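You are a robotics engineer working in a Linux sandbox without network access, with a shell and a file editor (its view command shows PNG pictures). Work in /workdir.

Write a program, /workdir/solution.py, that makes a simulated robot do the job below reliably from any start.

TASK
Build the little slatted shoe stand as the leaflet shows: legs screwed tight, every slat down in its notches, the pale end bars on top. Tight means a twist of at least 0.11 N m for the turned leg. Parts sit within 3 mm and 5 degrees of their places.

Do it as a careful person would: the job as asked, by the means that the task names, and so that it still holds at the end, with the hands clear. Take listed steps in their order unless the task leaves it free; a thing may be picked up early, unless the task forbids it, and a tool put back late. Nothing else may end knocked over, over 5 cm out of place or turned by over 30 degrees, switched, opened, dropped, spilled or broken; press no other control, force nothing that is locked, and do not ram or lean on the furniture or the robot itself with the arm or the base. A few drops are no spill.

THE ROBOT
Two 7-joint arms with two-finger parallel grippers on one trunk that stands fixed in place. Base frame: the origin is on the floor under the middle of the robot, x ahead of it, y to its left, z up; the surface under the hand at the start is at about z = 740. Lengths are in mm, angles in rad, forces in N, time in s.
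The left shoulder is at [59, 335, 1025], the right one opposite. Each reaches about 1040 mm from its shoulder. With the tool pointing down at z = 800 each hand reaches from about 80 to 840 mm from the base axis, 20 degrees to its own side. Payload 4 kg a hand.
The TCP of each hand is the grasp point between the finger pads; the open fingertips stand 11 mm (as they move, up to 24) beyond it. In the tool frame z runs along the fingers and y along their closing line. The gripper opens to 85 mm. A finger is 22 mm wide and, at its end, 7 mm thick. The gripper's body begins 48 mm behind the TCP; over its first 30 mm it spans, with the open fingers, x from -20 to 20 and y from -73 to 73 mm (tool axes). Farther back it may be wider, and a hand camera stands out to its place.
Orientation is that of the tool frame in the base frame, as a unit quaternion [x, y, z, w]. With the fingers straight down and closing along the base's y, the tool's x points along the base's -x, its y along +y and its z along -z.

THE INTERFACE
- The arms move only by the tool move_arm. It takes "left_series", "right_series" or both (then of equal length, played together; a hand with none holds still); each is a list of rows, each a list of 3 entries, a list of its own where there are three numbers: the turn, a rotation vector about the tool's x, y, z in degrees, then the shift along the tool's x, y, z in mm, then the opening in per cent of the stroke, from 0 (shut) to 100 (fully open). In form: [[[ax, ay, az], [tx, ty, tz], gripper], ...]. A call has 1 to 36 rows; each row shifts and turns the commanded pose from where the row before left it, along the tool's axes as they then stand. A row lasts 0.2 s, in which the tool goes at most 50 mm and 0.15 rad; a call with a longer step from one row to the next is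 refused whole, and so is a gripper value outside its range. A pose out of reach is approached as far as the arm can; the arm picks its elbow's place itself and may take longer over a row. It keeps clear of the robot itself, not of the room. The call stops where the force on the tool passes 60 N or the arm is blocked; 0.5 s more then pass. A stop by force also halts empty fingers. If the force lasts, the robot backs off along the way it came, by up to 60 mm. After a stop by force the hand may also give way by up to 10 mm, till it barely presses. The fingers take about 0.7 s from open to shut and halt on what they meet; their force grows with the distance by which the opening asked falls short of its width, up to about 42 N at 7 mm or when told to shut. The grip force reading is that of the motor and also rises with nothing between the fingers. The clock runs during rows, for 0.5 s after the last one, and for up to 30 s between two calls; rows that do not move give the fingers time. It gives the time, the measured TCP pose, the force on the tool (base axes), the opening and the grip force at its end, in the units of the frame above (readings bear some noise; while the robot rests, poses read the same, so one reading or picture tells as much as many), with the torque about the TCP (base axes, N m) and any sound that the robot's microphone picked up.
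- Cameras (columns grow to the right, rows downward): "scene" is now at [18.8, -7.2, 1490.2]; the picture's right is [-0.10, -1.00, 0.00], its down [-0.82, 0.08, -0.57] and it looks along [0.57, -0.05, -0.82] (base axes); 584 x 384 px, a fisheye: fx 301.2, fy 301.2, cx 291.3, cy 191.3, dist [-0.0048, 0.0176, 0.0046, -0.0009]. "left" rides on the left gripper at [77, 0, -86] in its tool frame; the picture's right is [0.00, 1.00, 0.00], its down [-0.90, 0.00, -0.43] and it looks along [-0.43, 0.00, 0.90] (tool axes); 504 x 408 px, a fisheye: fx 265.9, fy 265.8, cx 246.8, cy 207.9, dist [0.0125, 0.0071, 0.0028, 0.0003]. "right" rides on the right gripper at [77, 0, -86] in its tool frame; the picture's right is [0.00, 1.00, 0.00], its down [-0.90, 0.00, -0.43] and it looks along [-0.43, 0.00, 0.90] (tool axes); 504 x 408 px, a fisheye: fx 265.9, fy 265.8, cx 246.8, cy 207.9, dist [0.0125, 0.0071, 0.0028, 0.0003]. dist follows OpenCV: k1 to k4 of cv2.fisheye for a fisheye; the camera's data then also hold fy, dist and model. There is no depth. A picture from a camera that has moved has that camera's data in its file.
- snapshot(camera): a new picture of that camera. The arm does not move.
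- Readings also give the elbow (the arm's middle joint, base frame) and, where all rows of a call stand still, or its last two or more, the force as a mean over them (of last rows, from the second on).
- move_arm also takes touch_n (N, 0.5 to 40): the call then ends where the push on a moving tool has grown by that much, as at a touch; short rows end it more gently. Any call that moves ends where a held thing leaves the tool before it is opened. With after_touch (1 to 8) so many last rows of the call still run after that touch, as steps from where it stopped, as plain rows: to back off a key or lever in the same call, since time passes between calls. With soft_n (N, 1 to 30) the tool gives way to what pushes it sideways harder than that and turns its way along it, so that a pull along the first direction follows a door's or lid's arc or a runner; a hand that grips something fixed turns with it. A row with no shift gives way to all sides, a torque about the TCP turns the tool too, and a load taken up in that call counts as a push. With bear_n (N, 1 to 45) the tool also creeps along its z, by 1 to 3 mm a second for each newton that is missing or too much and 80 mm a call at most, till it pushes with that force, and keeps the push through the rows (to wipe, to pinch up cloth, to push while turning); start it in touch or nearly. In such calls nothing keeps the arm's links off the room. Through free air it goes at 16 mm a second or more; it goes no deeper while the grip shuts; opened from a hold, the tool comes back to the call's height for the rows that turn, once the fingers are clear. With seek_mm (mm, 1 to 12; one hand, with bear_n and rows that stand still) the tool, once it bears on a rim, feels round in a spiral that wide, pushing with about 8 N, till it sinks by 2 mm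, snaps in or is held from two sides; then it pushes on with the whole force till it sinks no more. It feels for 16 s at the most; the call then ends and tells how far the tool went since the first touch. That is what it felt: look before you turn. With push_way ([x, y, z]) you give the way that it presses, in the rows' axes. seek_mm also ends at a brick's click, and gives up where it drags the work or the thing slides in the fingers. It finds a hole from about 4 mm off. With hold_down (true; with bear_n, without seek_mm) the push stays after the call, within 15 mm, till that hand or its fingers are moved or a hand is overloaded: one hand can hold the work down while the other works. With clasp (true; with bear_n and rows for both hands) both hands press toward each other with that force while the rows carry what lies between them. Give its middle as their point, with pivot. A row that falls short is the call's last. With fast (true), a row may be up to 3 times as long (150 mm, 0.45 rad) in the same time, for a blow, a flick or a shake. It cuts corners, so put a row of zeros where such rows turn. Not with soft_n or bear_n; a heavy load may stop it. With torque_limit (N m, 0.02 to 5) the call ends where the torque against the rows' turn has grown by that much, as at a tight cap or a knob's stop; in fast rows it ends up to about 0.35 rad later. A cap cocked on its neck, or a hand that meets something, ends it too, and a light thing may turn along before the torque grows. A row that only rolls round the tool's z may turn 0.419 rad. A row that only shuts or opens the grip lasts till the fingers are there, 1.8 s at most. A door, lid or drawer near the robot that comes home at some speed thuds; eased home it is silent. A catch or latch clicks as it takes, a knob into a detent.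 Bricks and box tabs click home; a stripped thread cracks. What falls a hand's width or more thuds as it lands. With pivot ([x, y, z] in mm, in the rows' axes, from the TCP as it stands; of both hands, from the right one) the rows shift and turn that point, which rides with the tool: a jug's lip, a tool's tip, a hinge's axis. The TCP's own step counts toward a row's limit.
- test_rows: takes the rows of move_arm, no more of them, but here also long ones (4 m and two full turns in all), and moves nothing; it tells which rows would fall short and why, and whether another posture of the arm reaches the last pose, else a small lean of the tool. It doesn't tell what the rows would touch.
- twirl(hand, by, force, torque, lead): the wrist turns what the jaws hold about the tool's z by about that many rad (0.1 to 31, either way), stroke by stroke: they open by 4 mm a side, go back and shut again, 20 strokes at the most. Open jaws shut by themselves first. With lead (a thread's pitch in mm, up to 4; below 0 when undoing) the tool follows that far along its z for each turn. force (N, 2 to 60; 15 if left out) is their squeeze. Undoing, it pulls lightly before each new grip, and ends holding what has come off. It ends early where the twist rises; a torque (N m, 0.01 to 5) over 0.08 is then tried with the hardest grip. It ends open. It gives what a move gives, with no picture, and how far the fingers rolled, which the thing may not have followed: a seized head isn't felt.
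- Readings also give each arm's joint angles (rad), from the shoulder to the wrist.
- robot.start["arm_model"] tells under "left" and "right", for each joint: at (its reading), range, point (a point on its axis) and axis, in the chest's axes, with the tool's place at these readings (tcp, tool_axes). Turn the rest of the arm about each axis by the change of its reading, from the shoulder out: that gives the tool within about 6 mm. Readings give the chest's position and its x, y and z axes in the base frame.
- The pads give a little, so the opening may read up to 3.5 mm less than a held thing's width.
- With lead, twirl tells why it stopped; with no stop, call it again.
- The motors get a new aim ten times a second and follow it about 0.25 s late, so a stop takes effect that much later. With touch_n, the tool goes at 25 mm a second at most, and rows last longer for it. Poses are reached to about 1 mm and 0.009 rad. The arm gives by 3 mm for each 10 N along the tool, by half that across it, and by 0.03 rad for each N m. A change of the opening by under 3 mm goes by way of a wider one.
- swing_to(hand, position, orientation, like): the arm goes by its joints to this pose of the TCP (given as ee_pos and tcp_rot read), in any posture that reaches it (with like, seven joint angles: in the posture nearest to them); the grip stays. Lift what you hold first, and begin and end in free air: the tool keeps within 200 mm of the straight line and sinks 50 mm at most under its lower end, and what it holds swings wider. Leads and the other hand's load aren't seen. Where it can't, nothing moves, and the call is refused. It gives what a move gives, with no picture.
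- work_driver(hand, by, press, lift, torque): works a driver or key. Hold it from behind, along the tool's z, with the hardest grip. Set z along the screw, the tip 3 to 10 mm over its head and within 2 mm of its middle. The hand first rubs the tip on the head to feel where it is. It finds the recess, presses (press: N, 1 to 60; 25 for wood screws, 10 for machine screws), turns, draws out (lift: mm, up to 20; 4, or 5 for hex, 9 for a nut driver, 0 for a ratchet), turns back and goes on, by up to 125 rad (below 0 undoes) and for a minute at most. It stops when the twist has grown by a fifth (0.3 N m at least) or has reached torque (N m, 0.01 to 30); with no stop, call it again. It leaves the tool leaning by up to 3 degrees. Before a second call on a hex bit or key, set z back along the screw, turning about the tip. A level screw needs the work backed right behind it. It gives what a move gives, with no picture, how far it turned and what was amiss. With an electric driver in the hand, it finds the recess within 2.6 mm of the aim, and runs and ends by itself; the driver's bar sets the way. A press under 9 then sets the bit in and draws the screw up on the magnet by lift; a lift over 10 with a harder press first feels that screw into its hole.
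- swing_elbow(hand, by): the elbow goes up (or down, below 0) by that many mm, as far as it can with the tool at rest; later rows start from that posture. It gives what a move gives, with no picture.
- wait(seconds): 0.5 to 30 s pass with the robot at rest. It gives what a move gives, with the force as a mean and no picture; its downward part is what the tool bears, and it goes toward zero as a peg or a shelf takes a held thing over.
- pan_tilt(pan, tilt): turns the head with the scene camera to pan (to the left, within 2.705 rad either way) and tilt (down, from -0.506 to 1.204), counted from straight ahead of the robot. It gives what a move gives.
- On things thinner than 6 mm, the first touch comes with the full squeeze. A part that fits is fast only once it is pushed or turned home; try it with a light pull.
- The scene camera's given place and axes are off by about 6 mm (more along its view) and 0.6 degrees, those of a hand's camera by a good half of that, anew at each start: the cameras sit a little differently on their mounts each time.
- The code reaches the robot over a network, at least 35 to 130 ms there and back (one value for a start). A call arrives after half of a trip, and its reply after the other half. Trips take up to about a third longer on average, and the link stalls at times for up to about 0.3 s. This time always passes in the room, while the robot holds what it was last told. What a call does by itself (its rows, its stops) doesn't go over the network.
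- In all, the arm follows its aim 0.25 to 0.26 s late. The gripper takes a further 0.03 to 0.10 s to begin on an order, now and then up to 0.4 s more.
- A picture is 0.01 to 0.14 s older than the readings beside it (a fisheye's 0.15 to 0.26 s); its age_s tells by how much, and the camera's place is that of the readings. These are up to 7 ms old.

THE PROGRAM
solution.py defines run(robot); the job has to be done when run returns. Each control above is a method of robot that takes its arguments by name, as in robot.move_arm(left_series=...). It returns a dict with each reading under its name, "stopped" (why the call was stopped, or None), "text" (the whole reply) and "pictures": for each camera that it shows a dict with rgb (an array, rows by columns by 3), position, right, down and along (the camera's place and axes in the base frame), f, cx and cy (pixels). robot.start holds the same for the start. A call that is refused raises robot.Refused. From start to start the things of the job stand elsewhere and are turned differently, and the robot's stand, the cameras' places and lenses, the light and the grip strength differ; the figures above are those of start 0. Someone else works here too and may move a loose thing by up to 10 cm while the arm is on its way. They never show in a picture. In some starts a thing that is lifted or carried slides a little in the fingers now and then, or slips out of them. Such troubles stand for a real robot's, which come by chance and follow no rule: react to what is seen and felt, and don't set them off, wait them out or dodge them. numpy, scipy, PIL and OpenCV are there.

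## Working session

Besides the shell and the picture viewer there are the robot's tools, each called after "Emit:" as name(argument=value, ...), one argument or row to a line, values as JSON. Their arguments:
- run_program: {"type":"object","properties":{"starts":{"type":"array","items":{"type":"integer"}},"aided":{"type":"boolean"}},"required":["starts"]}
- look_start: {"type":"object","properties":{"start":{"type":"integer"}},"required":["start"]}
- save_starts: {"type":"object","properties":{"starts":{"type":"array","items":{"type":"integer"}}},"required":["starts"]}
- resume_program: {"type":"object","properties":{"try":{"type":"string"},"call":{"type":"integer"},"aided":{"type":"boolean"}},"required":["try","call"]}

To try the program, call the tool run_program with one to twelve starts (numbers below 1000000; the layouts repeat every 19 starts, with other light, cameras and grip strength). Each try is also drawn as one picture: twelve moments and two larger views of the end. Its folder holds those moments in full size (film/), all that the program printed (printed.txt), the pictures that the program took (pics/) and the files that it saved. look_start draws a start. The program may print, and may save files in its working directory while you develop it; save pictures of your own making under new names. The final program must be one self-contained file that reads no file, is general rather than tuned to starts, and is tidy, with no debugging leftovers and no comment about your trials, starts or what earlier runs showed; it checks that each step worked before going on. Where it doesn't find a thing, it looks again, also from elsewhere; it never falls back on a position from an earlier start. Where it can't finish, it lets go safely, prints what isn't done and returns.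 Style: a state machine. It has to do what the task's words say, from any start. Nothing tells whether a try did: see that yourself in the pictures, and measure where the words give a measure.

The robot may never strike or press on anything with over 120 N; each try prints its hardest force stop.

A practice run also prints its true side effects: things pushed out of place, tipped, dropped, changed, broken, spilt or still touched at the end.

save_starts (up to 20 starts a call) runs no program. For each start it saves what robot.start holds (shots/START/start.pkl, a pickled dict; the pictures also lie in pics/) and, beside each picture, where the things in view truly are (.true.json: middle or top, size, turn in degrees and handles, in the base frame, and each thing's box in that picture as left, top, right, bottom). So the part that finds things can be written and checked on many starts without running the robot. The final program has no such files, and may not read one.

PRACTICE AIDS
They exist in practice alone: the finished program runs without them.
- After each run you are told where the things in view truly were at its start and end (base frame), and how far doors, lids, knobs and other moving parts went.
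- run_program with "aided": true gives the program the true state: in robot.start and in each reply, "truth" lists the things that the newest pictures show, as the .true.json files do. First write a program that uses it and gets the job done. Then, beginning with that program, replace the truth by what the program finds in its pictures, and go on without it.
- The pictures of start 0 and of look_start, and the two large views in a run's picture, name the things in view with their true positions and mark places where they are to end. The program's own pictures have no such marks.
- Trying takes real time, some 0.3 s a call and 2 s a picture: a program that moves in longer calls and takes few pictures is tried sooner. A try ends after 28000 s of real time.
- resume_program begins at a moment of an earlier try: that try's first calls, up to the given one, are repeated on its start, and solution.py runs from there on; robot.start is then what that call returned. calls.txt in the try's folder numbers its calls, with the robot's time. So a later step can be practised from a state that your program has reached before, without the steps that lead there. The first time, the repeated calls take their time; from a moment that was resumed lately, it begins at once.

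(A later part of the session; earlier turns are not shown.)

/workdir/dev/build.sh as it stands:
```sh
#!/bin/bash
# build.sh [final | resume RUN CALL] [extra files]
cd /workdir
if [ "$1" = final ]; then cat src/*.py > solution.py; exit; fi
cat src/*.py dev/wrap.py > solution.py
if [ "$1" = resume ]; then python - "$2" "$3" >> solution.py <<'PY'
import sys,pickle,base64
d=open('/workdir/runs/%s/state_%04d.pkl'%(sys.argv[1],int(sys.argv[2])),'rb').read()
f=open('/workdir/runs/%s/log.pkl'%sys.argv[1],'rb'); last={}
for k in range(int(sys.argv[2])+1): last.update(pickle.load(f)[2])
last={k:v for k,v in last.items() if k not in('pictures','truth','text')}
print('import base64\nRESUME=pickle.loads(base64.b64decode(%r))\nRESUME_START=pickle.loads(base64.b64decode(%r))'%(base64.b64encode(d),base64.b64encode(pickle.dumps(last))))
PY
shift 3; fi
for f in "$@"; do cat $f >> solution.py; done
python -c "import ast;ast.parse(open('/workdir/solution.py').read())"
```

```bash
cd /workdir && cat src/c_scene.py; dev/build.sh
```

```text
# ------------------------------------------------------------------------------------------ scene

@dataclass(eq=False)
class Place:
    """Where a part belongs, counted from the frame."""
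    name: str
    shape: Shape
    pose: np.ndarray
    depth: float                # how far the part sinks from where it could catch on a rim
    seated: np.ndarray = None   # the pose in which the part was seen there

    @property
    def play(self):
        """How far the part may be off and still go in."""
        return 0.9 if self.shape is SLAT else 1.1


def leaflet_steps():
    shoulder = BLOCK_TOP + LEG_SHOULDER
    dowel = LEG_LENGTH - LEG_SHOULDER
    across = np.pi / 2
    return [
        [Place(f"lower slat {i + 1}", SLAT, pose(x, 0, 7 - NOTCH_DEPTH, across), NOTCH_DEPTH)
         for i, x in enumerate(LOWER_NOTCHES)],
        [Place(f"leg {i + 1}", LEG, pose(x, y, BLOCK_TOP), STUD_TOP - BLOCK_TOP) for i, (x, y) in enumerate(STUDS)],
        [Place(f"rail {i + 1}", RAIL, pose(0, y, shoulder + 11, np.pi * (y > 0)), dowel)
         for i, y in enumerate((STUD_Y, -STUD_Y))],
        [Place(f"upper slat {i + 1}", SLAT, pose(x, 0, shoulder + 22 + 7 - NOTCH_DEPTH, across), NOTCH_DEPTH)
         for i, x in enumerate(UPPER_NOTCHES)],
        [Place(f"end bar {i + 1}", BAR, pose(x, 0, shoulder + 22 + 6.5, across), dowel - 22)
         for i, x in enumerate((-STUD_X, STUD_X))]]


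def tidied(shape, T):
    """Of the poses that look the same, the one with z most upward; a lying leg gets its x upward."""
    if shape is LEG:
        return T @ pose(yaw=np.arctan2(T[2, 1], T[2, 0]) if tilt_of(T) > deg(20) else -yaw_of(T))
    return T @ pose(roll=np.pi) if shape is not RAIL and T[2, 2] < 0 else T


def overlap(one, other):
    """The share of a thing's skin that lies in or at another."""
    points = apply(inverse(other.pose) @ one.pose, one.shape.skin)
    return (box_distance(points, other.shape.bulk).min(1) < -2.5).mean()


class Scene:
    """What is known of the table: the furniture, the stand so far and the loose parts."""

    def __init__(self, frame, mat):
        self.frame, self.mat, self.leaflet = Thing(FRAME, frame), Thing(MAT, mat), Thing(LEAFLET, mat)
        self.steps = leaflet_steps()
        self.places = [place for step in self.steps for place in step]
        self.loose = []
        self.blocked = []       # points of the mat where a part could not be set down

    def built(self, *shapes):
        return [Thing(place.shape, self.frame.pose @ place.seated) for place in self.places
                if place.seated is not None and (place.shape in shapes or not shapes)]

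    def finished(self):
        """The table as it will be in the end."""
        scene = Scene(self.frame.pose, self.mat.pose)
        for place in scene.places:
            place.seated = place.pose
        return scene

    def things(self, *but):
        return [thing for thing in (self.frame, self.leaflet, *self.built(), *self.loose) if thing not in but]

    def open_places(self):
        """The places still empty in the first step of the leaflet that isn't done."""
        empty = ([place for place in step if place.seated is None] for step in self.steps)
        return next((places for places in empty if places), [])

    def missing(self, shape):
        needed = sum(place.shape is shape and place.seated is None for place in self.places)
        return needed - sum(thing.shape is shape for thing in self.loose)

    def all_found(self, held=None):
        return sum(self.missing(shape) for shape in PARTS) <= (held is not None)

    def ground(self, points, margin=2.0):
        """The height of the mat or the table under these points; before the table's edge it is lower."""
        local = apply(inverse(self.mat.pose), points)
        on_mat = (np.abs(local[..., :2]) < MAT.half[:2] + margin).all(-1)
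        return np.where(on_mat, MAT_Z, np.where(local[..., 1] < TABLE_TOP[1, 1] + RIM + margin, TABLE_Z, TABLE_Z - 20))

    def chart(self, cell):
        corners = apply(self.mat.pose, box_skin([TABLE_TOP], 1e4))[:, :2]
        return Chart(corners.min(0) - 30, corners.max(0) + 30, cell)

    def cloud(self, but, near, radius):
        """The points on all things that lie within the radius of a place."""
        clouds = [apply(thing.pose, thing.shape.skin) for thing in self.things(but)
                  if norm(thing.middle - near) < radius + norm(thing.shape.half)]
        points = np.vstack([np.zeros((0, 3)), *clouds])
        return points[norm(points - near, axis=1) < radius]

    def heights(self, chart, things, margin):
        """A map of the things' heights, spread by the margin."""
        image = np.zeros(chart.grid.shape[:2], np.float32)
        for thing in things:
            points = apply(thing.pose, thing.shape.skin)
            np.maximum.at(image, chart.cells(points), points[:, 2])
        size = 2 * int(np.ceil(margin / chart.cell)) + 1
        return cv2.dilate(image, cv2.getStructuringElement(cv2.MORPH_ELLIPSE, (size, size)))

    # Measuring the stand

    def target(self, place):
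        """The pose that a part has to take; an upper slat goes where the rails' notches are seen to be."""
        T, rails = self.frame.pose @ place.pose, self.built(RAIL)
        if place.shape is RAIL:         # a little outward on its dowels, which leaves the slats more room
            return T @ pose(y=-0.4)
        if place.shape is SLAT and len(rails) == 2:
            near, far = (apply(rail.pose, (side * place.pose[0, 3], 0, 0)) for side, rail in zip((-1, 1), rails))
            return pose(*(near + far)[:2] / 2, T[2, 3], np.arctan2(*(near - far)[1::-1]))
        return T

    def locate_stand(self, views, in_front=()):
        """Fits the frame with its legs and rails; tells whether it was found."""
        riders = [Thing(place.shape, place.seated) for place in self.places
                  if place.seated is not None and place.shape in (LEG, RAIL)]
        others = [*in_front, *self.built(SLAT, BAR), *self.loose]
        for shift, turn, passes in ((3, 1, FINE), (10, 4, (("rgb", 12), ("rgb", 8), ("rgb", 5), *FINE))):
            found = fit(views, FRAME, self.frame.pose, slack((shift, shift, 0.01), (0.01, 0.01, turn)), others, passes, riders)
            if found.good(0.6, 60):
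                self.frame.pose = found.pose
                return True
        return False

    def search_stand(self, views):
        """Looks for the stand farther from where it was; tells whether it was found."""
        before = self.frame.pose
        chart = Chart(before[:2, 3] - 330, before[:2, 3] + 330, 3.0)
        image = chart.hull(views, [view.clear for view in views], "red", before[2, 3])
        for x, y, yaw in chart.matches(image, STAND_TEMPLATE, 0.4, 4):
            self.frame.pose = pose(x, y, before[2, 3], yaw + np.pi * (np.cos(yaw - yaw_of(before)) < 0))
            if self.locate_stand(views):
                return True
        self.frame.pose = before
        return False

    def locate_built(self, views, place, freedom, in_front=()):
        """Fits the part at a place, beginning where it was last seen or else where it belongs."""
        seated, place.seated = place.seated, None
        others = [*in_front, *self.things()]
        place.seated = seated
        guess = self.target(place) if seated is None else self.frame.pose @ seated
        return fit(views, place.shape, guess, freedom, others, FINE)

    def locate_rails(self, views, in_front):
        """Follows the rails, which have a little play on their dowels."""
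        for place in self.places:
            if place.shape is RAIL and place.seated is not None:
                found = self.locate_built(views, place, slack((0.7, 0.7, 0.3), (0.3, 0.1, 0.3)), in_front)
                if found.good(0.6, 60):
                    self.seat(place, found.pose)

    def seat(self, place, T):
        """Records a part at its place if this pose is near enough to it."""
        error = to_twist(inverse(self.frame.pose @ place.pose) @ T)
        if norm(error[:2]) > 2.4 or abs(error[2]) > 3.0 or norm(error[3:]) > deg(4):
            return False
        place.seated = place.pose if place.shape is LEG else place.pose @ pose(*error[:2], yaw=error[5])
        return True

    def still_seated(self, views, place):
        """Only a clear view of the place counts against the part."""
        found = self.locate_built(views, place, SEATED[place.shape is LEG])
        if found.good(0.75, 120) and place.shape is not LEG:
            return self.seat(place, found.pose)
        return found.count < 120 or found.score > 0.3

    def on_stud(self, thing):
        """The open place on whose stud this leg stands, if any."""
        return next((place for place in self.open_places() if place.shape is thing.shape is LEG
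                     and norm((thing.pose - self.target(place))[:3, 3]) < 9 and tilt_of(thing.pose) < deg(10)), None)

    def claim_places(self, views):
        """Looks for parts that lie at open places. A leg there still counts as loose, until it is tight."""
        for place in self.open_places():
            lying = [thing for thing in self.loose if norm(thing.middle - apply(self.target(place), place.shape.centre)) < 9]
            others = [thing for thing in self.things() if thing not in lying]
            found = fit(views, place.shape, self.target(place), SEATED[place.shape is LEG], others, FINE)
            if found.good(0.65, 60) and (place.shape is LEG or self.seat(place, found.pose)):
                self.loose = [thing for thing in self.loose if thing not in lying]
                if place.shape is LEG:
                    self.loose.append(Thing(LEG, found.pose, sum(thing.failures for thing in lying)))

    # Finding the loose parts

    def measure(self, views, thing, guesses, freedom, passes=COARSE):
        """Fits a part in the few views that show most of it from near by."""
        others = self.things(thing)
        points = apply(guesses[0], thing.shape.edges[::5, :3])

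        def worth(view):
            seen = view.shows(view.project(points)) & ~view.hidden(points, others)
            return seen.mean() / norm(view.eye - points.mean(0)) ** 2

        chosen = sorted(views, key=worth, reverse=True)[:4]
        fits = [fit(chosen, thing.shape, guess, freedom, others, passes) for guess in guesses]
        top = max(each.score for each in fits)
        return max((self.rested(chosen, thing.shape, each, others) for each in fits if each.score >= top - 0.1),
                   key=lambda each: each.score)

    def rested(self, views, shape, found, others):
        """Fits again with the part flat, if it lies nearly so and its middle is over the highest ground under it."""
        T = found.pose
        points = apply(T, shape.skin)
        ground, level = self.ground(points, -2.0), self.ground(apply(T, shape.centre), -2.0)
        axis = np.eye(3)[np.abs(T[2, :3]).argmax()]
        up = axis * np.sign(T[2, :3])
        if not found.good(0.4):
            return found
        if ground.max() > level or points[:, 2].min() > level + 5 or T[2, :3] @ up < 0.97:
            sunk = np.clip((ground - points[:, 2]).max() - 0.5, 0, 3)
            return Fit(shifted(T, z=sunk), found.score, found.count)
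        T = T @ from_twist(np.r_[0, 0, 0, np.cross(up, T[2, :3])])
        T = shifted(T, z=level - apply(T, shape.skin)[:, 2].min())
        return fit(views, shape, T, slack(2.05 - 2 * axis, 0.05 + 2 * axis), others, FINE)

    def adopt(self, views, shape, guesses, freedom):
        """Takes a part into the scene if one of the guesses leads to a good fit in a free place."""
        thing = Thing(shape, guesses[0])
        if self.missing(shape) <= 0 or any(overlap(thing, other) > 0.15 for other in self.things()):
            return
        found = self.measure(views, thing, guesses, freedom)
        thing.pose = tidied(shape, found.pose)
        sunk = TABLE_Z - apply(thing.pose, shape.skin)[:, 2].min()
        if found.good(0.55, 50) and sunk < 4 and all(overlap(thing, other) < 0.05 for other in self.things()):
            self.loose.append(thing)

    def masks(self, views):
        """For each view, the part of it that shows the table inside its rim and nothing known so far."""
        corners = [(*TABLE_TOP[ends, [0, 1]], TABLE_Z - MAT_Z) for ends in ([0, 0], [1, 0], [1, 1], [0, 1])]
        rim = apply(self.mat.pose, np.vstack(polygon(corners, 40)[::-1])[:, :3])
        return [view.shadow(self.things()) & view.region(rim) for view in views]

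    def find_standing_legs(self, views, chart):
        masks = self.masks(views)
        image = known_mean([chart.hull(views, masks, "red", MAT_Z + z, 2) for z in (20, 40, 60, 80)], 2)
        for x, y, _ in chart.matches(image * self.on_table(chart), POST_TEMPLATE, 0.3, 14, turns=1):
            guess = pose(x, y, self.ground((x, y, 0)))
            self.adopt(views, LEG, [guess], slack((8, 8, 4), (2, 2, 0.01)))

    def find_lying(self, views, chart, shape, length, width, attitudes, floor):
        fuse = chart.mean if shape is BAR else chart.hull
        image = fuse(views, self.masks(views), shape.colour, MAT_Z + 5)
        for x, y, yaw in chart.matches(image, stick_template(length, width), floor, self.missing(shape) + 6):
            guesses = [self.laid(shape, pose(x, y, 0, yaw) @ attitude @ pose(*-shape.centre)) for attitude in attitudes]
            self.adopt(views, shape, guesses, slack(6, (12, 4, 5)) if shape is not LEG else slack(8, (5, 5, 0.01)))

    def on_table(self, chart):
        local = apply(inverse(self.mat.pose), np.dstack([chart.grid, chart.grid[..., 0] * 0]))
        return ((local > TABLE_TOP[0]) & (local < TABLE_TOP[1])).all(-1)

    def laid(self, shape, T, margin=2.0):
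        """The pose moved up or down until the part rests at the ground's mean height."""
        points = apply(T, shape.skin)
        return shifted(T, z=self.ground(points, margin).mean() - points[:, 2].min())

    def refresh(self, view, part):
        """Measures a part from near by; tells whether it and the things round it are still there."""
        found = self.measure([view], part, [part.pose], STILL[part.shape is LEG], COARSE[1:])
        if not found.good(0.6):
            return False
        part.pose = found.pose
        if part.shape is SLAT and tilt_of(part.pose) < deg(5):      # its rounded edges each show as two
            part.pose = fit([view], SLAT, part.pose, slack((1, 1, 0.01), (0.01, 0.01, 1)), self.things(part), OUTLINE).pose
        return True

    def settle(self, view, part):
        """Takes a part that has just been set down back into the scene; a tipped one has fallen over."""
        T, shape = part.pose, part.shape
        guesses = [T]
        if shape is not LEG and abs(T[2, 1]) > 0.3:
            roll = np.arctan2(T[2, 1], T[2, 2])
            flat = T @ pose(roll=np.trunc(roll / (np.pi / 2)) * np.pi / 2 - roll)
            guesses = [self.laid(shape, shifted(flat, *(shift * unit(T[:2, 1])))) for shift in (-16, -8, 0, 8, 16)]
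        found = self.measure([view], part, guesses, slack(5, (3, 3, 0.01 if shape is LEG else 5)))
        if found.good(0.6):
            part.pose = tidied(shape, found.pose)
            self.loose.append(part)
        return found.good(0.6)

    def find_parts(self, views):
        """Checks the parts known so far against new views, and looks for all others."""
        for thing in list(self.loose):
            found = self.measure(views, thing, [thing.pose], STILL[thing.shape is LEG], FINE)
            thing.pose = tidied(thing.shape, found.pose)
            if not found.good(0.55, 50):
                self.loose.remove(thing)
        chart = self.chart(2.0)
        if self.missing(LEG) > 0:
            self.find_standing_legs(views, chart)
        for shape, length, width, attitudes, floor in LYING:
            if self.missing(shape) > 0:
                self.find_lying(views, chart, shape, length, width, attitudes, floor)


def attitudes(yaws, rolls, pitch=0):
    return [pose(yaw=deg(yaw), pitch=deg(pitch), roll=deg(roll)) for yaw in yaws for roll in rolls]


SEATED = {False: slack(2.0, (1.5, 1.5, 1.5)), True: slack((1, 1, 3), (0.5, 0.5, 0.01))}
STILL = {False: slack(2.5, (3, 1.5, 2)), True: slack(2.5, (1.5, 1.5, 0.01))}
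LYING = [(RAIL, 334, 30, attitudes((0, 180), (0, 15, -15)), 0.55),
         (SLAT, 133, 26, attitudes((0,), (0, 25, -25, 90)), 0.5),
         (BAR, 154, 28, attitudes((0,), (0, 25, -25, 90)), 0.3),
         (LEG, 117, 26, [turn @ pose(21) @ pose(pitch=np.pi / 2) for turn in attitudes((0, 180), (0,))], 0.5),
         (RAIL, 334, 24, attitudes((0, 180), (90, -90, 180)), 0.5),
         (SLAT, 133, 16, attitudes((0,), (90, 0, 25, -25)), 0.35)]


def find_mat(views, near):
    chart = Chart(near[:2] - (500, 750), near[:2] + (500, 750), 6.0)
    image = chart.mean(views, [view.clear for view in views], "table", TABLE_Z)
    guesses = [pose(x, y, MAT_Z, yaw) for x, y, yaw in chart.matches(image, MAT_TEMPLATE, 0.2, 1, turns=36)]
    guesses.append(pose(near[0], near[1], MAT_Z, np.pi / 2))
    passes = [("colour", reach) for reach in (30, 20, 10, 5, 3)]
    fits = [fit(views, MAT, guess, slack((40, 40, 0.01), (0.01, 0.01, 4)), passes=passes) for guess in guesses]
    return max(fits, key=lambda each: each.score)
```

Emit:
run_program(
  starts=[0,8,15,1],
  aided=true,
)

```text
start 0: the program ran to its end; ended at 1477 s after 600 calls; force stops 0; side effects: none; picture: runs/012_start0/film.png
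truly, at the start (base frame, mm): notched rail middle [541.0, -368.0, 760.0], turned 0.0 degrees; pale end bar middle [621.0, -242.0, 755.0], turned 0.0 degrees; notched rail middle [546.0, -516.0, 758.0], turned 31.0 degrees; pale end bar middle [703.0, -310.0, 755.0], turned -4.0 degrees; slat middle [438.0, 368.0, 756.0], turned -90.0 degrees; slat middle [446.0, 292.0, 756.0], turned 88.0 degrees; slat middle [478.0, 466.0, 753.0], turned -89.0 degrees; slat middle [455.0, 186.0, 756.0], turned -73.0 degrees; slat middle [438.0, 104.0, 756.0], turned -90.0 degrees; slat middle [438.0, 38.0, 756.0], turned -90.0 degrees; slat middle [438.0, -28.0, 756.0], turned -90.0 degrees; slat middle [438.0, -94.0, 756.0], turned -90.0 degrees; slat middle [438.0, -160.0, 756.0], turned -90.0 degrees; slat middle [438.0, -226.0, 756.0], turned -90.0 degrees; slat middle [438.0, -292.0, 756.0], turned -90.0 degrees; turned leg middle [567.0, 388.0, 828.0], turned -150.0 degrees
truly, at the end (base frame, mm): notched rail middle [549.0, -7.0, 918.0], turned -95.0 degrees; pale end bar middle [623.0, 136.0, 936.0], turned -5.0 degrees; notched rail middle [669.0, -19.0, 918.0], turned 85.0 degrees; pale end bar middle [596.0, -163.0, 936.0], turned -5.0 degrees; slat middle [616.0, 53.0, 931.0], turned -96.0 degrees; slat middle [620.0, 96.0, 931.0], turned 84.0 degrees; slat middle [607.0, -35.0, 931.0], turned -96.0 degrees; slat middle [614.0, 37.0, 789.0], turned -95.0 degrees; slat middle [612.0, 10.0, 931.0], turned -96.0 degrees; slat middle [618.0, 87.0, 789.0], turned -95.0 degrees; slat middle [610.0, -13.0, 789.0], turned -95.0 degrees; slat middle [605.0, -63.0, 789.0], turned -95.0 degrees; slat middle [600.0, -113.0, 789.0], turned -95.0 degrees; slat middle [600.0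, -123.0, 931.0], turned -96.0 degrees; slat middle [603.0, -79.0, 931.0], turned -96.0 degrees; turned leg middle [563.0, 142.0, 869.0], turned 177.0 degrees
[   135 s] insert: the slat slipped out of the left hand
[   975 s] insert: the rail slipped out of the right hand
[  1391 s] insert: the stand isn't where it was
[  1477 s] the shoe stand is built

start 8: the program ran to its end; ended at 491 s after 245 calls; force stops 0; side effects: none; picture: runs/012_start8/film.png
truly, at the start (base frame, mm): notched rail middle [730.0, -426.0, 760.0], turned 2.0 degrees; pale end bar middle [671.0, -292.0, 755.0], turned 0.0 degrees; notched rail middle [550.0, -552.0, 758.0], turned 15.0 degrees; pale end bar middle [671.0, -354.0, 755.0], turned 0.0 degrees; slat middle [692.0, 388.0, 756.0], turned -152.0 degrees; slat middle [448.0, 240.0, 756.0], turned 72.0 degrees; slat middle [597.0, 334.0, 756.0], turned 175.0 degrees; slat middle [493.0, 152.0, 756.0], turned 114.0 degrees; slat middle [488.0, 54.0, 756.0], turned -90.0 degrees; slat middle [455.0, -19.0, 756.0], turned 95.0 degrees; slat middle [488.0, -78.0, 756.0], turned -90.0 degrees; slat middle [488.0, -144.0, 756.0], turned -90.0 degrees; slat middle [488.0, -210.0, 756.0], turned -90.0 degrees; slat middle [488.0, -276.0, 756.0], turned -90.0 degrees; slat middle [488.0, -342.0, 756.0], turned -90.0 degrees; turned leg middle [514.0, 316.0, 828.0], turned 179.0 degrees
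truly, at the end (base frame, mm): notched rail middle [730.0, -426.0, 760.0], turned 2.0 degrees; pale end bar middle [671.0, -292.0, 755.0], turned 0.0 degrees; notched rail middle [550.0, -552.0, 758.0], turned 15.0 degrees; pale end bar middle [671.0, -354.0, 755.0], turned 0.0 degrees; slat middle [692.0, 388.0, 756.0], turned -152.0 degrees; slat middle [448.0, 240.0, 756.0], turned 72.0 degrees; slat middle [597.0, 334.0, 756.0], turned 175.0 degrees; slat middle [493.0, 152.0, 756.0], turned 114.0 degrees; slat middle [488.0, 54.0, 756.0], turned -90.0 degrees; slat middle [455.0, -19.0, 756.0], turned 95.0 degrees; slat middle [488.0, -78.0, 756.0], turned -90.0 degrees; slat middle [488.0, -144.0, 756.0], turned -90.0 degrees; slat middle [488.0, -210.0, 756.0], turned -90.0 degrees; slat middle [488.0, -276.0, 756.0], turned -90.0 degrees; slat middle [488.0, -342.0, 756.0], turned -90.0 degrees; turned leg middle [514.0, 316.0, 828.0], turned 179.0 degrees
[    75 s] calibrate: the left arm has no free way to its goal
[   120 s] survey: the stand isn't found
[   172 s] survey: the stand isn't found
[   224 s] survey: the stand isn't found
[   275 s] survey: the stand isn't found
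[   326 s] survey: the stand isn't found
[   376 s] survey: the stand isn't found
[   427 s] survey: the stand isn't found
[   478 s] survey: the stand isn't found
[   490 s] not done: lower slat 1, lower slat 2, lower slat 3, lower slat 4, lowe

start 15: the program ran to its end; ended at 1389 s after 561 calls; force stops 0; side effects: none; picture: runs/012_start15/film.png
truly, at the start (base frame, mm): notched rail middle [441.0, -319.0, 760.0], turned 0.0 degrees; pale end bar middle [521.0, -192.0, 755.0], turned 0.0 degrees; notched rail middle [451.0, -473.0, 757.0], turned -158.0 degrees; pale end bar middle [535.0, -243.0, 755.0], turned 2.0 degrees; slat middle [502.0, 506.0, 755.0], turned -179.0 degrees; slat middle [326.0, 533.0, 747.0], turned -96.0 degrees; slat middle [352.0, 325.0, 756.0], turned -157.0 degrees; slat middle [237.0, 62.0, 752.0], turned 180.0 degrees; slat middle [342.0, 168.0, 756.0], turned 60.0 degrees; slat middle [338.0, 88.0, 756.0], turned -90.0 degrees; slat middle [338.0, 22.0, 756.0], turned -90.0 degrees; slat middle [338.0, -44.0, 756.0], turned -90.0 degrees; slat middle [338.0, -110.0, 756.0], turned -90.0 degrees; slat middle [338.0, -176.0, 756.0], turned -90.0 degrees; slat middle [298.0, -252.0, 756.0], turned -76.0 degrees; turned leg middle [579.0, 443.0, 828.0], turned -79.0 degrees
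truly, at the end (base frame, mm): notched rail middle [452.0, 39.0, 918.0], turned -92.0 degrees; pale end bar middle [517.0, 187.0, 936.0], turned -1.0 degrees; notched rail middle [572.0, 36.0, 918.0], turned 88.0 degrees; pale end bar middle [508.0, -112.0, 936.0], turned -1.0 degrees; slat middle [515.0, 104.0, 931.0], turned -91.0 degrees; slat middle [513.0, 60.0, 931.0], turned -92.0 degrees; slat middle [515.0, 147.0, 931.0], turned -91.0 degrees; slat middle [512.0, 16.0, 931.0], turned -92.0 degrees; slat middle [516.0, 138.0, 789.0], turned 88.0 degrees; slat middle [515.0, 88.0, 789.0], turned -91.0 degrees; slat middle [512.0, -12.0, 789.0], turned -91.0 degrees; slat middle [510.0, -62.0, 789.0], turned -91.0 degrees; slat middle [513.0, 38.0, 789.0], turned -92.0 degrees; slat middle [509.0, -72.0, 931.0], turned -92.0 degrees; slat middle [510.0, -28.0, 931.0], turned -91.0 degrees; turned leg middle [449.0, -110.0, 869.0], turned -137.0 degrees
[  1124 s] insert: upper slat 5 doesn't go in
[  1307 s] insert: the stand isn't where it was
[  1389 s] the shoe stand is built

start 1: the program ran to its end; ended at 1228 s after 489 calls; force stops 0; side effects: none; picture: runs/012_start1/film.png
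truly, at the start (base frame, mm): notched rail middle [441.0, -269.0, 760.0], turned 0.0 degrees; pale end bar middle [521.0, -142.0, 755.0], turned 0.0 degrees; notched rail middle [446.0, -417.0, 758.0], turned -31.0 degrees; pale end bar middle [521.0, -204.0, 755.0], turned 0.0 degrees; slat middle [263.0, 504.0, 756.0], turned -4.0 degrees; slat middle [371.0, 402.0, 756.0], turned -103.0 degrees; slat middle [630.0, 440.0, 756.0], turned 179.0 degrees; slat middle [473.0, 599.0, 747.0], turned -113.0 degrees; slat middle [338.0, 204.0, 756.0], turned -90.0 degrees; slat middle [338.0, 138.0, 756.0], turned -90.0 degrees; slat middle [338.0, 72.0, 756.0], turned -90.0 degrees; slat middle [338.0, 6.0, 756.0], turned -90.0 degrees; slat middle [338.0, -60.0, 756.0], turned -90.0 degrees; slat middle [303.0, -112.0, 756.0], turned -81.0 degrees; slat middle [338.0, -192.0, 756.0], turned -90.0 degrees; turned leg middle [338.0, 289.0, 828.0], turned 12.0 degrees
truly, at the end (base frame, mm): notched rail middle [445.0, 97.0, 918.0], turned -95.0 degrees; pale end bar middle [520.0, 240.0, 936.0], turned -5.0 degrees; notched rail middle [564.0, 85.0, 918.0], turned 85.0 degrees; pale end bar middle [492.0, -58.0, 936.0], turned -6.0 degrees; slat middle [502.0, 70.0, 931.0], turned -95.0 degrees; slat middle [515.0, 201.0, 931.0], turned -96.0 degrees; slat middle [514.0, 191.0, 789.0], turned 85.0 degrees; slat middle [511.0, 157.0, 931.0], turned -95.0 degrees; slat middle [507.0, 113.0, 931.0], turned -95.0 degrees; slat middle [510.0, 141.0, 789.0], turned -95.0 degrees; slat middle [501.0, 42.0, 789.0], turned -95.0 degrees; slat middle [496.0, -8.0, 789.0], turned -95.0 degrees; slat middle [506.0, 91.0, 789.0], turned -95.0 degrees; slat middle [495.0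, -18.0, 931.0], turned -95.0 degrees; slat middle [499.0, 25.0, 931.0], turned -95.0 degrees; turned leg middle [551.0, -63.0, 869.0], turned -18.0 degrees
[  1014 s] grasp: the slat slipped out of the left hand
[  1228 s] the shoe stand is built
```

```bash
cd /workdir && grep -n ">>\|still" runs/012_start0/debug.txt | grep -v " is in" | cut -c1-200; echo; grep -n ">>\|still" runs/012_start15/debug.txt | grep -v " is in"| cut -c1-200; echo;  grep -n ">>\|still" runs/012_start1/debug.txt | grep -v " is in"| cut -c1-200; head -30 runs/012_start8/debug.txt | cut -c1-200
```

```text
3:>> #49 loose: 11 x slat, 4 x leg, 2 x rail, 2 x end bar
15:>> #58 insert: the slat slipped out of the left hand
19:>> #83 loose: 11 x slat, 4 x leg, 2 x rail, 2 x end bar
130:>> #199 a end bar is set down to be taken anew
163:>> #233 a leg is set down to be taken anew
219:>> #292 a leg is set down to be taken anew
268:>> #339 insert: the rail slipped out of the right hand
272:>> #364 loose: 6 x slat, 0 x leg, 1 x rail, 2 x end bar
407:>> #484 a slat is set down to be taken anew
447:>> #515 a slat is set down to be taken anew
511:>> #563 insert: the stand isn't where it was
515:>> #568 a end bar is set down to be taken anew
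542:>> #600 the shoe stand is built

3:>> #49 loose: 11 x slat, 4 x leg, 2 x rail, 2 x end bar
104:>> #148 a end bar is set down to be taken anew
406:>> #421 insert: upper slat 5 doesn't go in
410:>> #426 a slat is set down to be taken anew
529:>> #526 insert: the stand isn't where it was
533:>> #531 a end bar is set down to be taken anew
558:>> #561 the shoe stand is built

3:>> #49 loose: 11 x slat, 4 x leg, 2 x rail, 2 x end bar
104:>> #148 a end bar is set down to be taken anew
371:>> #381 grasp: the slat slipped out of the left hand
375:   still lower slat 4 True 0.00 n0
376:>> #408 loose: 2 x slat, 0 x leg, 0 x rail, 2 x end bar
461:>> #489 the shoe stand is built
== #0 t=0 real=0 calibrate 
   #4 fit frame 0.80 n350 674.1 -73.5 787.0 | 90.5 0.0 -0.0  moved 0.52 -19.12 0.00 | -0.00 0.00 0.46
>> #43 calibrate: the left arm has no free way to its goal
== #43 t=75 real=57 recover 
== #43 t=75 real=57 survey 
   #68 fit frame 0.30 n1183 673.0 -70.8 787.0 | 90.3 -0.0 -0.0  moved 2.67 1.13 -0.00 | 0.00 -0.00 -0.15
   #68 fit frame 0.47 n1155 665.1 -67.7 787.0 | 90.1 0.0 0.0  moved 5.83 8.95 -0.00 | 0.00 0.00 -0.38
   #68 fit frame 0.38 n1206 664.8 -69.4 787.0 | 88.3 0.0 0.0  moved 1.07 0.35 -0.00 | 0.00 0.00 1.32
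   #68 fit frame 0.47 n1169 664.9 -66.4 787.0 | 89.9 -0.0 0.0  moved 4.09 0.40 -0.00 | 0.00 -0.00 2.87
   #68 fit frame 0.28 n1202 773.5 -75.9 787.0 | 89.7 0.0 0.0  moved 0.54 -0.42 -0.00 | 0.00 0.00 -0.27
   #68 fit frame 0.30 n1202 775.8 -75.6 787.0 | 89.5 -0.0 0.0  moved 0.90 -2.66 -0.00 | 0.00 -0.00 -0.48
   #68 fit frame 0.29 n921 837.0 -204.0 787.0 | 13.0 0.0 0.0  moved 1.13 1.28 0.00 | 0.00 0.00 1.00
   #68 fit frame 0.33 n913 842.5 -202.5 787.0 | 13.3 0.0 0.0  moved 6.87 1.56 0.00 | 0.00 0.00 1.27
   #68 fit frame 0.22 n818 932.1 -28.1 787.0 | 90.2 -0.0 0.0  moved 0.35 0.02 -0.00 | 0.00 -0.00 0.24
   #68 fit frame 0.20 n810 934.5 -28.0 787.0 | 89.6 -0.0 -0.0  moved 0.51 -2.37 -0.00 | -0.00 -0.00 -0.37
>> #68 survey: the stand isn't found
== #68 t=120 real=103 recover 
== #68 t=120 real=103 survey 
   #93 fit frame 0.30 n1185 673.5 -71.1 787.0 | 90.2 0.0 -0.0  moved 2.38 0.60 -0.00 | 0.00 -0.00 -0.24
   #93 fit frame 0.51 n1164 665.2 -67.6 787.0 | 90.1 0.0 0.0  moved 5.99 8.84 -0.00 | 0.00 0.00 -0.32
   #93 fit frame 0.36 n1226 665.2 -69.5 787.0 | 88.4 0.0 0.0  moved 0.96 -0.03 -0.00 | 0.00 0.00 1.42
   #93 fit frame 0.51 n1163 665.2 -67.5 787.0 | 90.1 0.0 0.0  moved 2.96 0.05 -0.00 | 0.00 0.00 3.14
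   #93 fit frame 0.25 n1205 773.3 -76.7 787.0 | 89.6 0.0 -0.0  moved -0.26 -0.22 -0.00 | -0.00 0.00 -0.35
   #93 fit frame 0.30 n1201 775.7 -79.0 787.0 | 89.6 0.0 0.0  moved -2.48 -2.57 0.00 | 0.00 0.00 -0.43
   #93 fit frame 0.22 n821 931.8 -28.3 787.0 | 90.2 -0.0 0.0  moved 0.20 0.37 -0.00 | 0.00 -0.00 0.16
   #93 fit frame 0.22 n803 936.6 -28.2 787.0 | 88.6 -0.0 -0.0  moved 0.30 -4.47 -0.00 | -0.00 -0.00 -1.41
   #93 fit frame 0.30 n914 841.1 -202.0 787.0 | 12.5 0.0 0.0  moved 2.07 0.01 -0.00 | 0.00 0.00 0.46
   #93 fit frame 0.33 n913 843.1 -202.0 787.0 | 13.3 0.0 0.0  moved 4.00 -0.33 0.00 | 0.00 0.00 1.31
>> #93 survey: the stand isn't found
== #93 t=172 real=142 recover 
```

View /workdir/runs/012_start0/film.png

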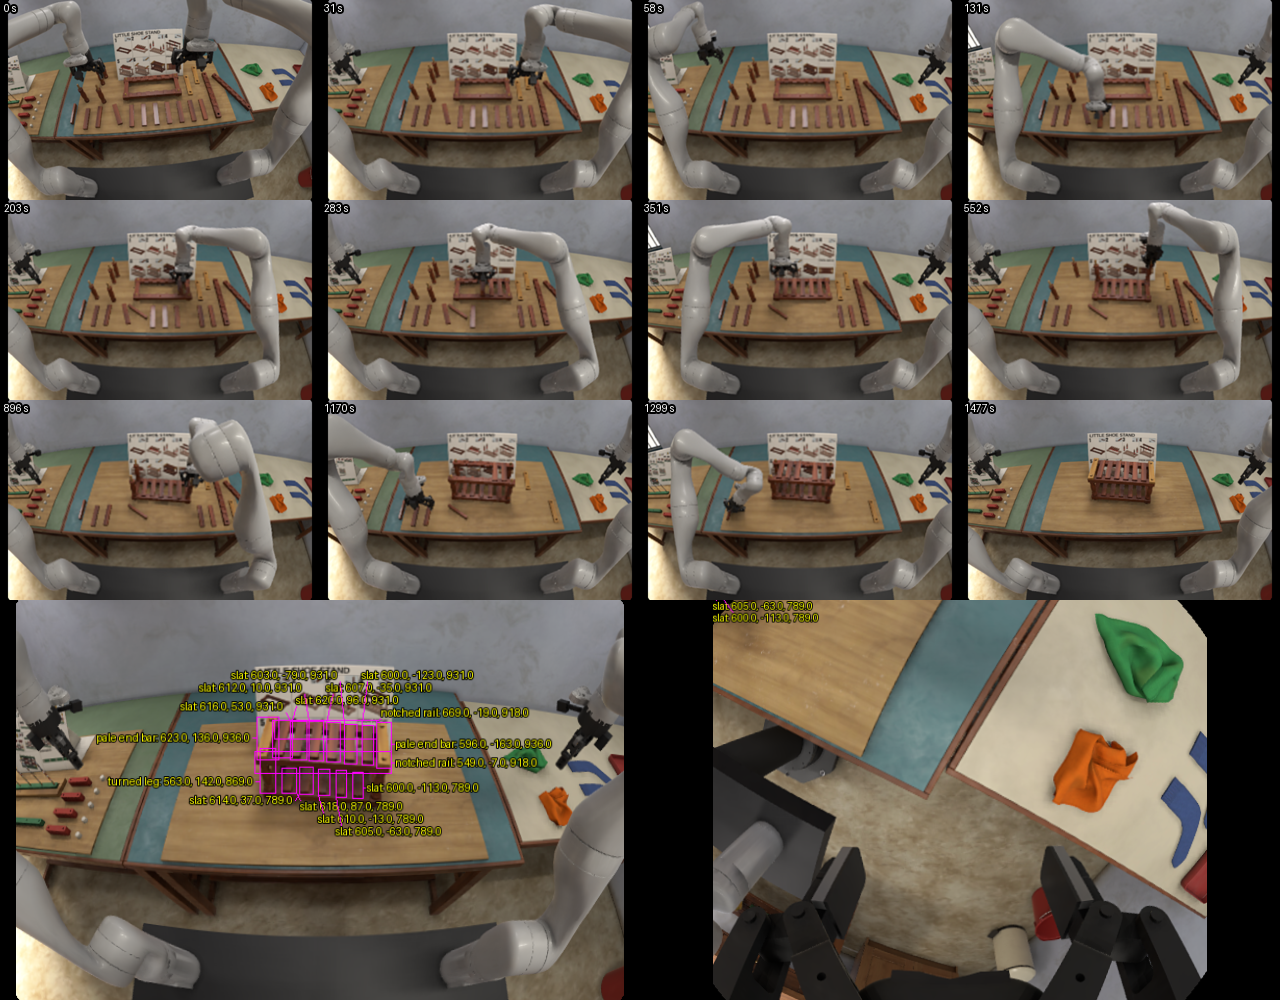

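```bash
cd /workdir && sed -n 8,20p runs/012_start0/debug.txt | cut -c1-260; echo ...; sed -n 255,274p runs/012_start0/debug.txt | cut -c1-260; echo ...; sed -n 498,516p runs/012_start0/debug.txt | cut -c1-260; echo; echo START15; sed -n 518,531p runs/012_start15/debug.txt | cut -c1-260;  echo START1; sed -n 364,376p runs/012_start1/debug.txt | cut -c1-260
```

```text
   #51 fit slat 0.99 n64 439.2 103.8 756.0 | -0.0 0.0 0.0  moved -0.73 0.87 0.00 | -0.00 -0.00 0.01
== #51 t=123 real=126 grasp 
   #54 feel False tool-goal [-0.36  0.52 -0.1 ] rot [ 0.    0.11 -0.26] F [ 0.6 -0.2  0.8] T [-0.01  0.03 -0.01] z 775.9 stretch 460 q7 118/139
== #56 t=133 real=131 measure 
   #57 measure 0.92 -12.1 -0.2 -20.1 | -0.2 0.1 -0.0 change 0.29 -0.17 0.13 | -0.00 0.07 -0.16 mid [439.55 103.64 785.93] truth ([438.0, 104.0, 786.0], -90.0, [779.0, 793.0])
== #57 t=133 real=132 insert 
   #58 move_arm stopped in row 9 (left hand): the held thing left the tool; the commanded pose is now the measured one
>> #58 insert: the slat slipped out of the left hand
== #58 t=135 real=134 recover 
== #58 t=135 real=134 survey 
   #83 fit frame 0.84 n1150 617.1 -16.9 787.0 | 90.1 0.0 -0.0  moved 0.20 -0.06 -0.00 | 0.00 0.00 0.08
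>> #83 loose: 11 x slat, 4 x leg, 2 x rail, 2 x end bar
== #83 t=181 real=171 choose 
...
   #330 fit frame 0.90 n297 609.7 -12.1 787.0 | 84.6 0.0 -0.0  moved -0.08 -0.42 -0.00 | 0.00 0.00 0.10
   #330 fit rail 0.89 n145 549.8 -5.4 918.1 | -95.7 0.1 0.3  moved -1.01 0.08 0.08 | 0.29 0.11 -0.26
   seat rail 1 True -1.01 -0.32 0.08 | 0.29 0.11 -0.26
>> #330 rail 1 is in
== #330 t=958 real=811 choose 
== #330 t=958 real=811 look right rail -> rail 2 part 547.7 -516.2 757.7 | 30.9 -2.1 2.5 grasp -26.2 0.0 21.5 | 0.0 -10.0 0.0 open 52
   #332 fit rail 0.74 n173 548.5 -516.8 758.2 | 30.7 -1.6 3.0  moved 0.36 -0.89 0.53 | 0.48 0.52 -0.16
== #332 t=963 real=813 grasp 
   #335 feel False tool-goal [-0.26 -0.9  -0.25] rot [ 0.09 -0.32 -0.17] F [ 0.2 -0.3 -0.7] T [0.01 0.02 0.01] z 778.8 stretch 488 q7 -79/-129
== #337 t=973 real=819 measure 
   #338 measure 0.77 22.0 -0.7 -25.6 | 0.0 10.1 0.0 change -0.84 -0.68 0.13 | 0.00 -0.24 0.02 mid [ 548.03 -518.57  788.13] truth ([547.0, -518.0, 788.0], 31.0, [770.0, 805.0])
== #338 t=973 real=820 insert 
   #339 move_arm stopped in row 8 (right hand): the held thing left the tool; the commanded pose is now the measured one
>> #339 insert: the rail slipped out of the right hand
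== #339 t=975 real=821 recover 
== #339 t=975 real=821 survey 
   #364 fit frame 0.86 n1292 609.3 -12.6 787.0 | 84.6 0.0 -0.0  moved -0.48 0.40 0.00 | 0.01 -0.00 0.05
>> #364 loose: 6 x slat, 0 x leg, 1 x rail, 2 x end bar
== #364 t=1019 real=854 choose 
== #364 t=1019 real=854 look right rail -> rail 2 part 547.3 -498.5 757.9 | 13.1 -2.0 6.2 grasp -26.2 0.0 21.5 | 0.0 -10.0 0.0 open 52
...
>> #553 end bar 1 is in
== #553 t=1371 real=1130 choose 
== #553 t=1371 real=1131 look right end bar -> end bar 2 part 467.7 -436.1 755.5 | -0.1 0.0 -0.0 grasp -8.2 0.0 22.8 | 180.0 20.0 0.0 open 50
   #555 fit end bar 0.93 n94 467.0 -435.8 755.5 | -0.1 -0.2 0.1  moved -0.75 0.32 0.00 | 0.08 -0.16 0.06
   #555 fit end bar 0.93 n94 467.0 -435.8 755.5 | -0.1 -0.0 0.0  moved 0.04 -0.01 -0.00 | 0.00 -0.00 -0.00
== #555 t=1375 real=1133 grasp 
   #558 feel False tool-goal [ 0.79 -0.67 -1.11] rot [-0.02 -0.19  0.17] F [ 0.1  0.6 -0.3] T [ 0.01  0.01 -0.03] z 777.2 stretch 315 q7 46/9
== #560 t=1385 real=1139 measure 
   #561 measure 0.85 0.4 -0.3 -22.8 | -179.9 20.3 0.0 change -0.26 0.30 0.09 | 0.00 0.06 0.12 mid [ 466.86 -435.96  784.98] truth ([466.0, -436.0, 785.0], 0.0, [779.0, 792.0])
== #561 t=1385 real=1140 insert 
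   #563 as_before 0.90 0.4 0.0 -22.8 | -180.0 20.3 0.0 change -0.08 0.31 0.02 | -0.00 -0.53 0.21 mid [626.08 135.79 963.6 ] truth ([626.0, 136.0, 964.0], -5.0, [957.0, 970.0])
   #563 fit frame 0.96 n44 610.2 -12.5 787.0 | 84.9 0.0 -0.0  moved 0.10 0.07 0.00 | 0.00 0.00 0.06
   #563 fit frame 0.95 n43 610.3 -11.6 787.0 | 84.8 0.0 -0.0  moved 1.05 0.06 0.00 | 0.00 0.00 0.06
>> #563 insert: the stand isn't where it was
== #563 t=1391 real=1145 recover 
== #563 t=1391 real=1145 set_down 
   #565 feel True tool-goal [2.88 0.17 5.89] rot [ 0.07 -0.06  0.19] F [0.3 0.1 1. ] T [-0.02  0.02 -0.01] z 776.9 stretch 671 q7 -48/-67
>> #568 a end bar is set down to be taken anew
   #569 fit end bar 1.00 n94 544.7 223.5 755.5 | -0.0 -0.3 0.2  moved -0.19 0.46 0.12 | 0.05 -0.32 0.09

START15
== #516 t=1288 real=1109 look right end bar -> end bar 2 part 389.6 -387.5 755.5 | -0.3 0.0 -0.0 grasp -4.2 0.0 22.0 | 180.0 10.0 0.0 open 50
   #518 fit end bar 0.96 n94 389.7 -387.3 756.1 | -0.2 0.2 -0.2  moved 0.07 0.21 0.58 | -0.16 0.16 0.11
   #518 fit end bar 0.96 n94 389.6 -387.3 755.5 | -0.2 0.0 -0.0  moved -0.10 -0.00 0.01 | -0.00 0.01 -0.00
== #518 t=1292 real=1112 grasp 
   #521 feel False tool-goal [-0.92  1.99  0.15] rot [ 0.22 -0.12  0.28] F [-0.5 -0.3  1. ] T [0.01 0.   0.02] z 777.7 stretch 281 q7 26/0
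== #523 t=1301 real=1117 measure 
   #524 measure 0.73 -1.3 0.3 -21.4 | 179.6 10.1 -0.1 change -0.24 -0.30 1.59 | 0.01 0.26 -0.38 mid [ 390.76 -386.34  786.69] truth ([393.0, -386.0, 785.0], -1.0, [779.0, 792.0])
== #524 t=1301 real=1118 insert 
   #526 as_before 0.92 -1.3 0.0 -21.4 | 180.0 10.1 -0.0 change 0.29 -0.16 0.05 | -0.00 0.20 -0.52 mid [515.   188.68 965.3 ] truth ([517.0, 189.0, 964.0], -2.0, [957.0, 971.0])
   #526 fit frame 0.80 n55 510.1 38.4 787.0 | 88.4 -0.0 -0.0  moved 0.02 1.19 -0.00 | -0.00 0.00 0.20
   #526 fit frame 0.53 n83 510.2 40.0 787.0 | 88.4 -0.0 -0.0  moved 1.59 1.17 -0.00 | -0.00 -0.00 0.19
>> #526 insert: the stand isn't where it was
== #526 t=1307 real=1123 recover 
== #526 t=1307 real=1124 set_down 
START1
== #374 t=1001 real=880 choose 
== #374 t=1001 real=880 look left slat -> upper slat 3 part 262.5 504.4 756.0 | 85.8 0.0 0.0 grasp 12.0 0.0 20.0 | 0.0 -0.0 0.0 open 48
   #376 fit slat 1.00 n62 262.7 503.9 754.7 | 85.7 -1.3 0.1  moved -0.47 -0.20 -1.34 | 0.07 -1.35 -0.10
   #376 fit slat 0.98 n64 262.6 503.9 756.0 | 85.8 -0.0 0.0  moved -0.03 0.02 -0.00 | 0.00 -0.00 0.07
   #376 fit slat 0.89 n64 262.1 504.1 756.0 | 85.5 -0.0 0.0  moved 0.18 0.55 0.00 | -0.00 -0.00 -0.25
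== #376 t=1005 real=883 grasp 
   #379 feel False tool-goal [-0.14 -0.49 -0.3 ] rot [ 0.24 -0.09 -0.18] F [-0.1 -0.4 -0.1] T [-0.03  0.   -0.02] z 775.7 stretch 276 q7 105/126
>> #381 grasp: the slat slipped out of the left hand
== #381 t=1014 real=888 recover 
== #381 t=1014 real=888 survey 
   #408 fit frame 0.88 n1144 504.9 91.9 787.0 | 84.5 -0.1 -0.0  moved -0.03 -0.34 -0.00 | -0.00 0.00 0.01
   still lower slat 4 True 0.00 n0
>> #408 loose: 2 x slat, 0 x leg, 0 x rail, 2 x end bar
```

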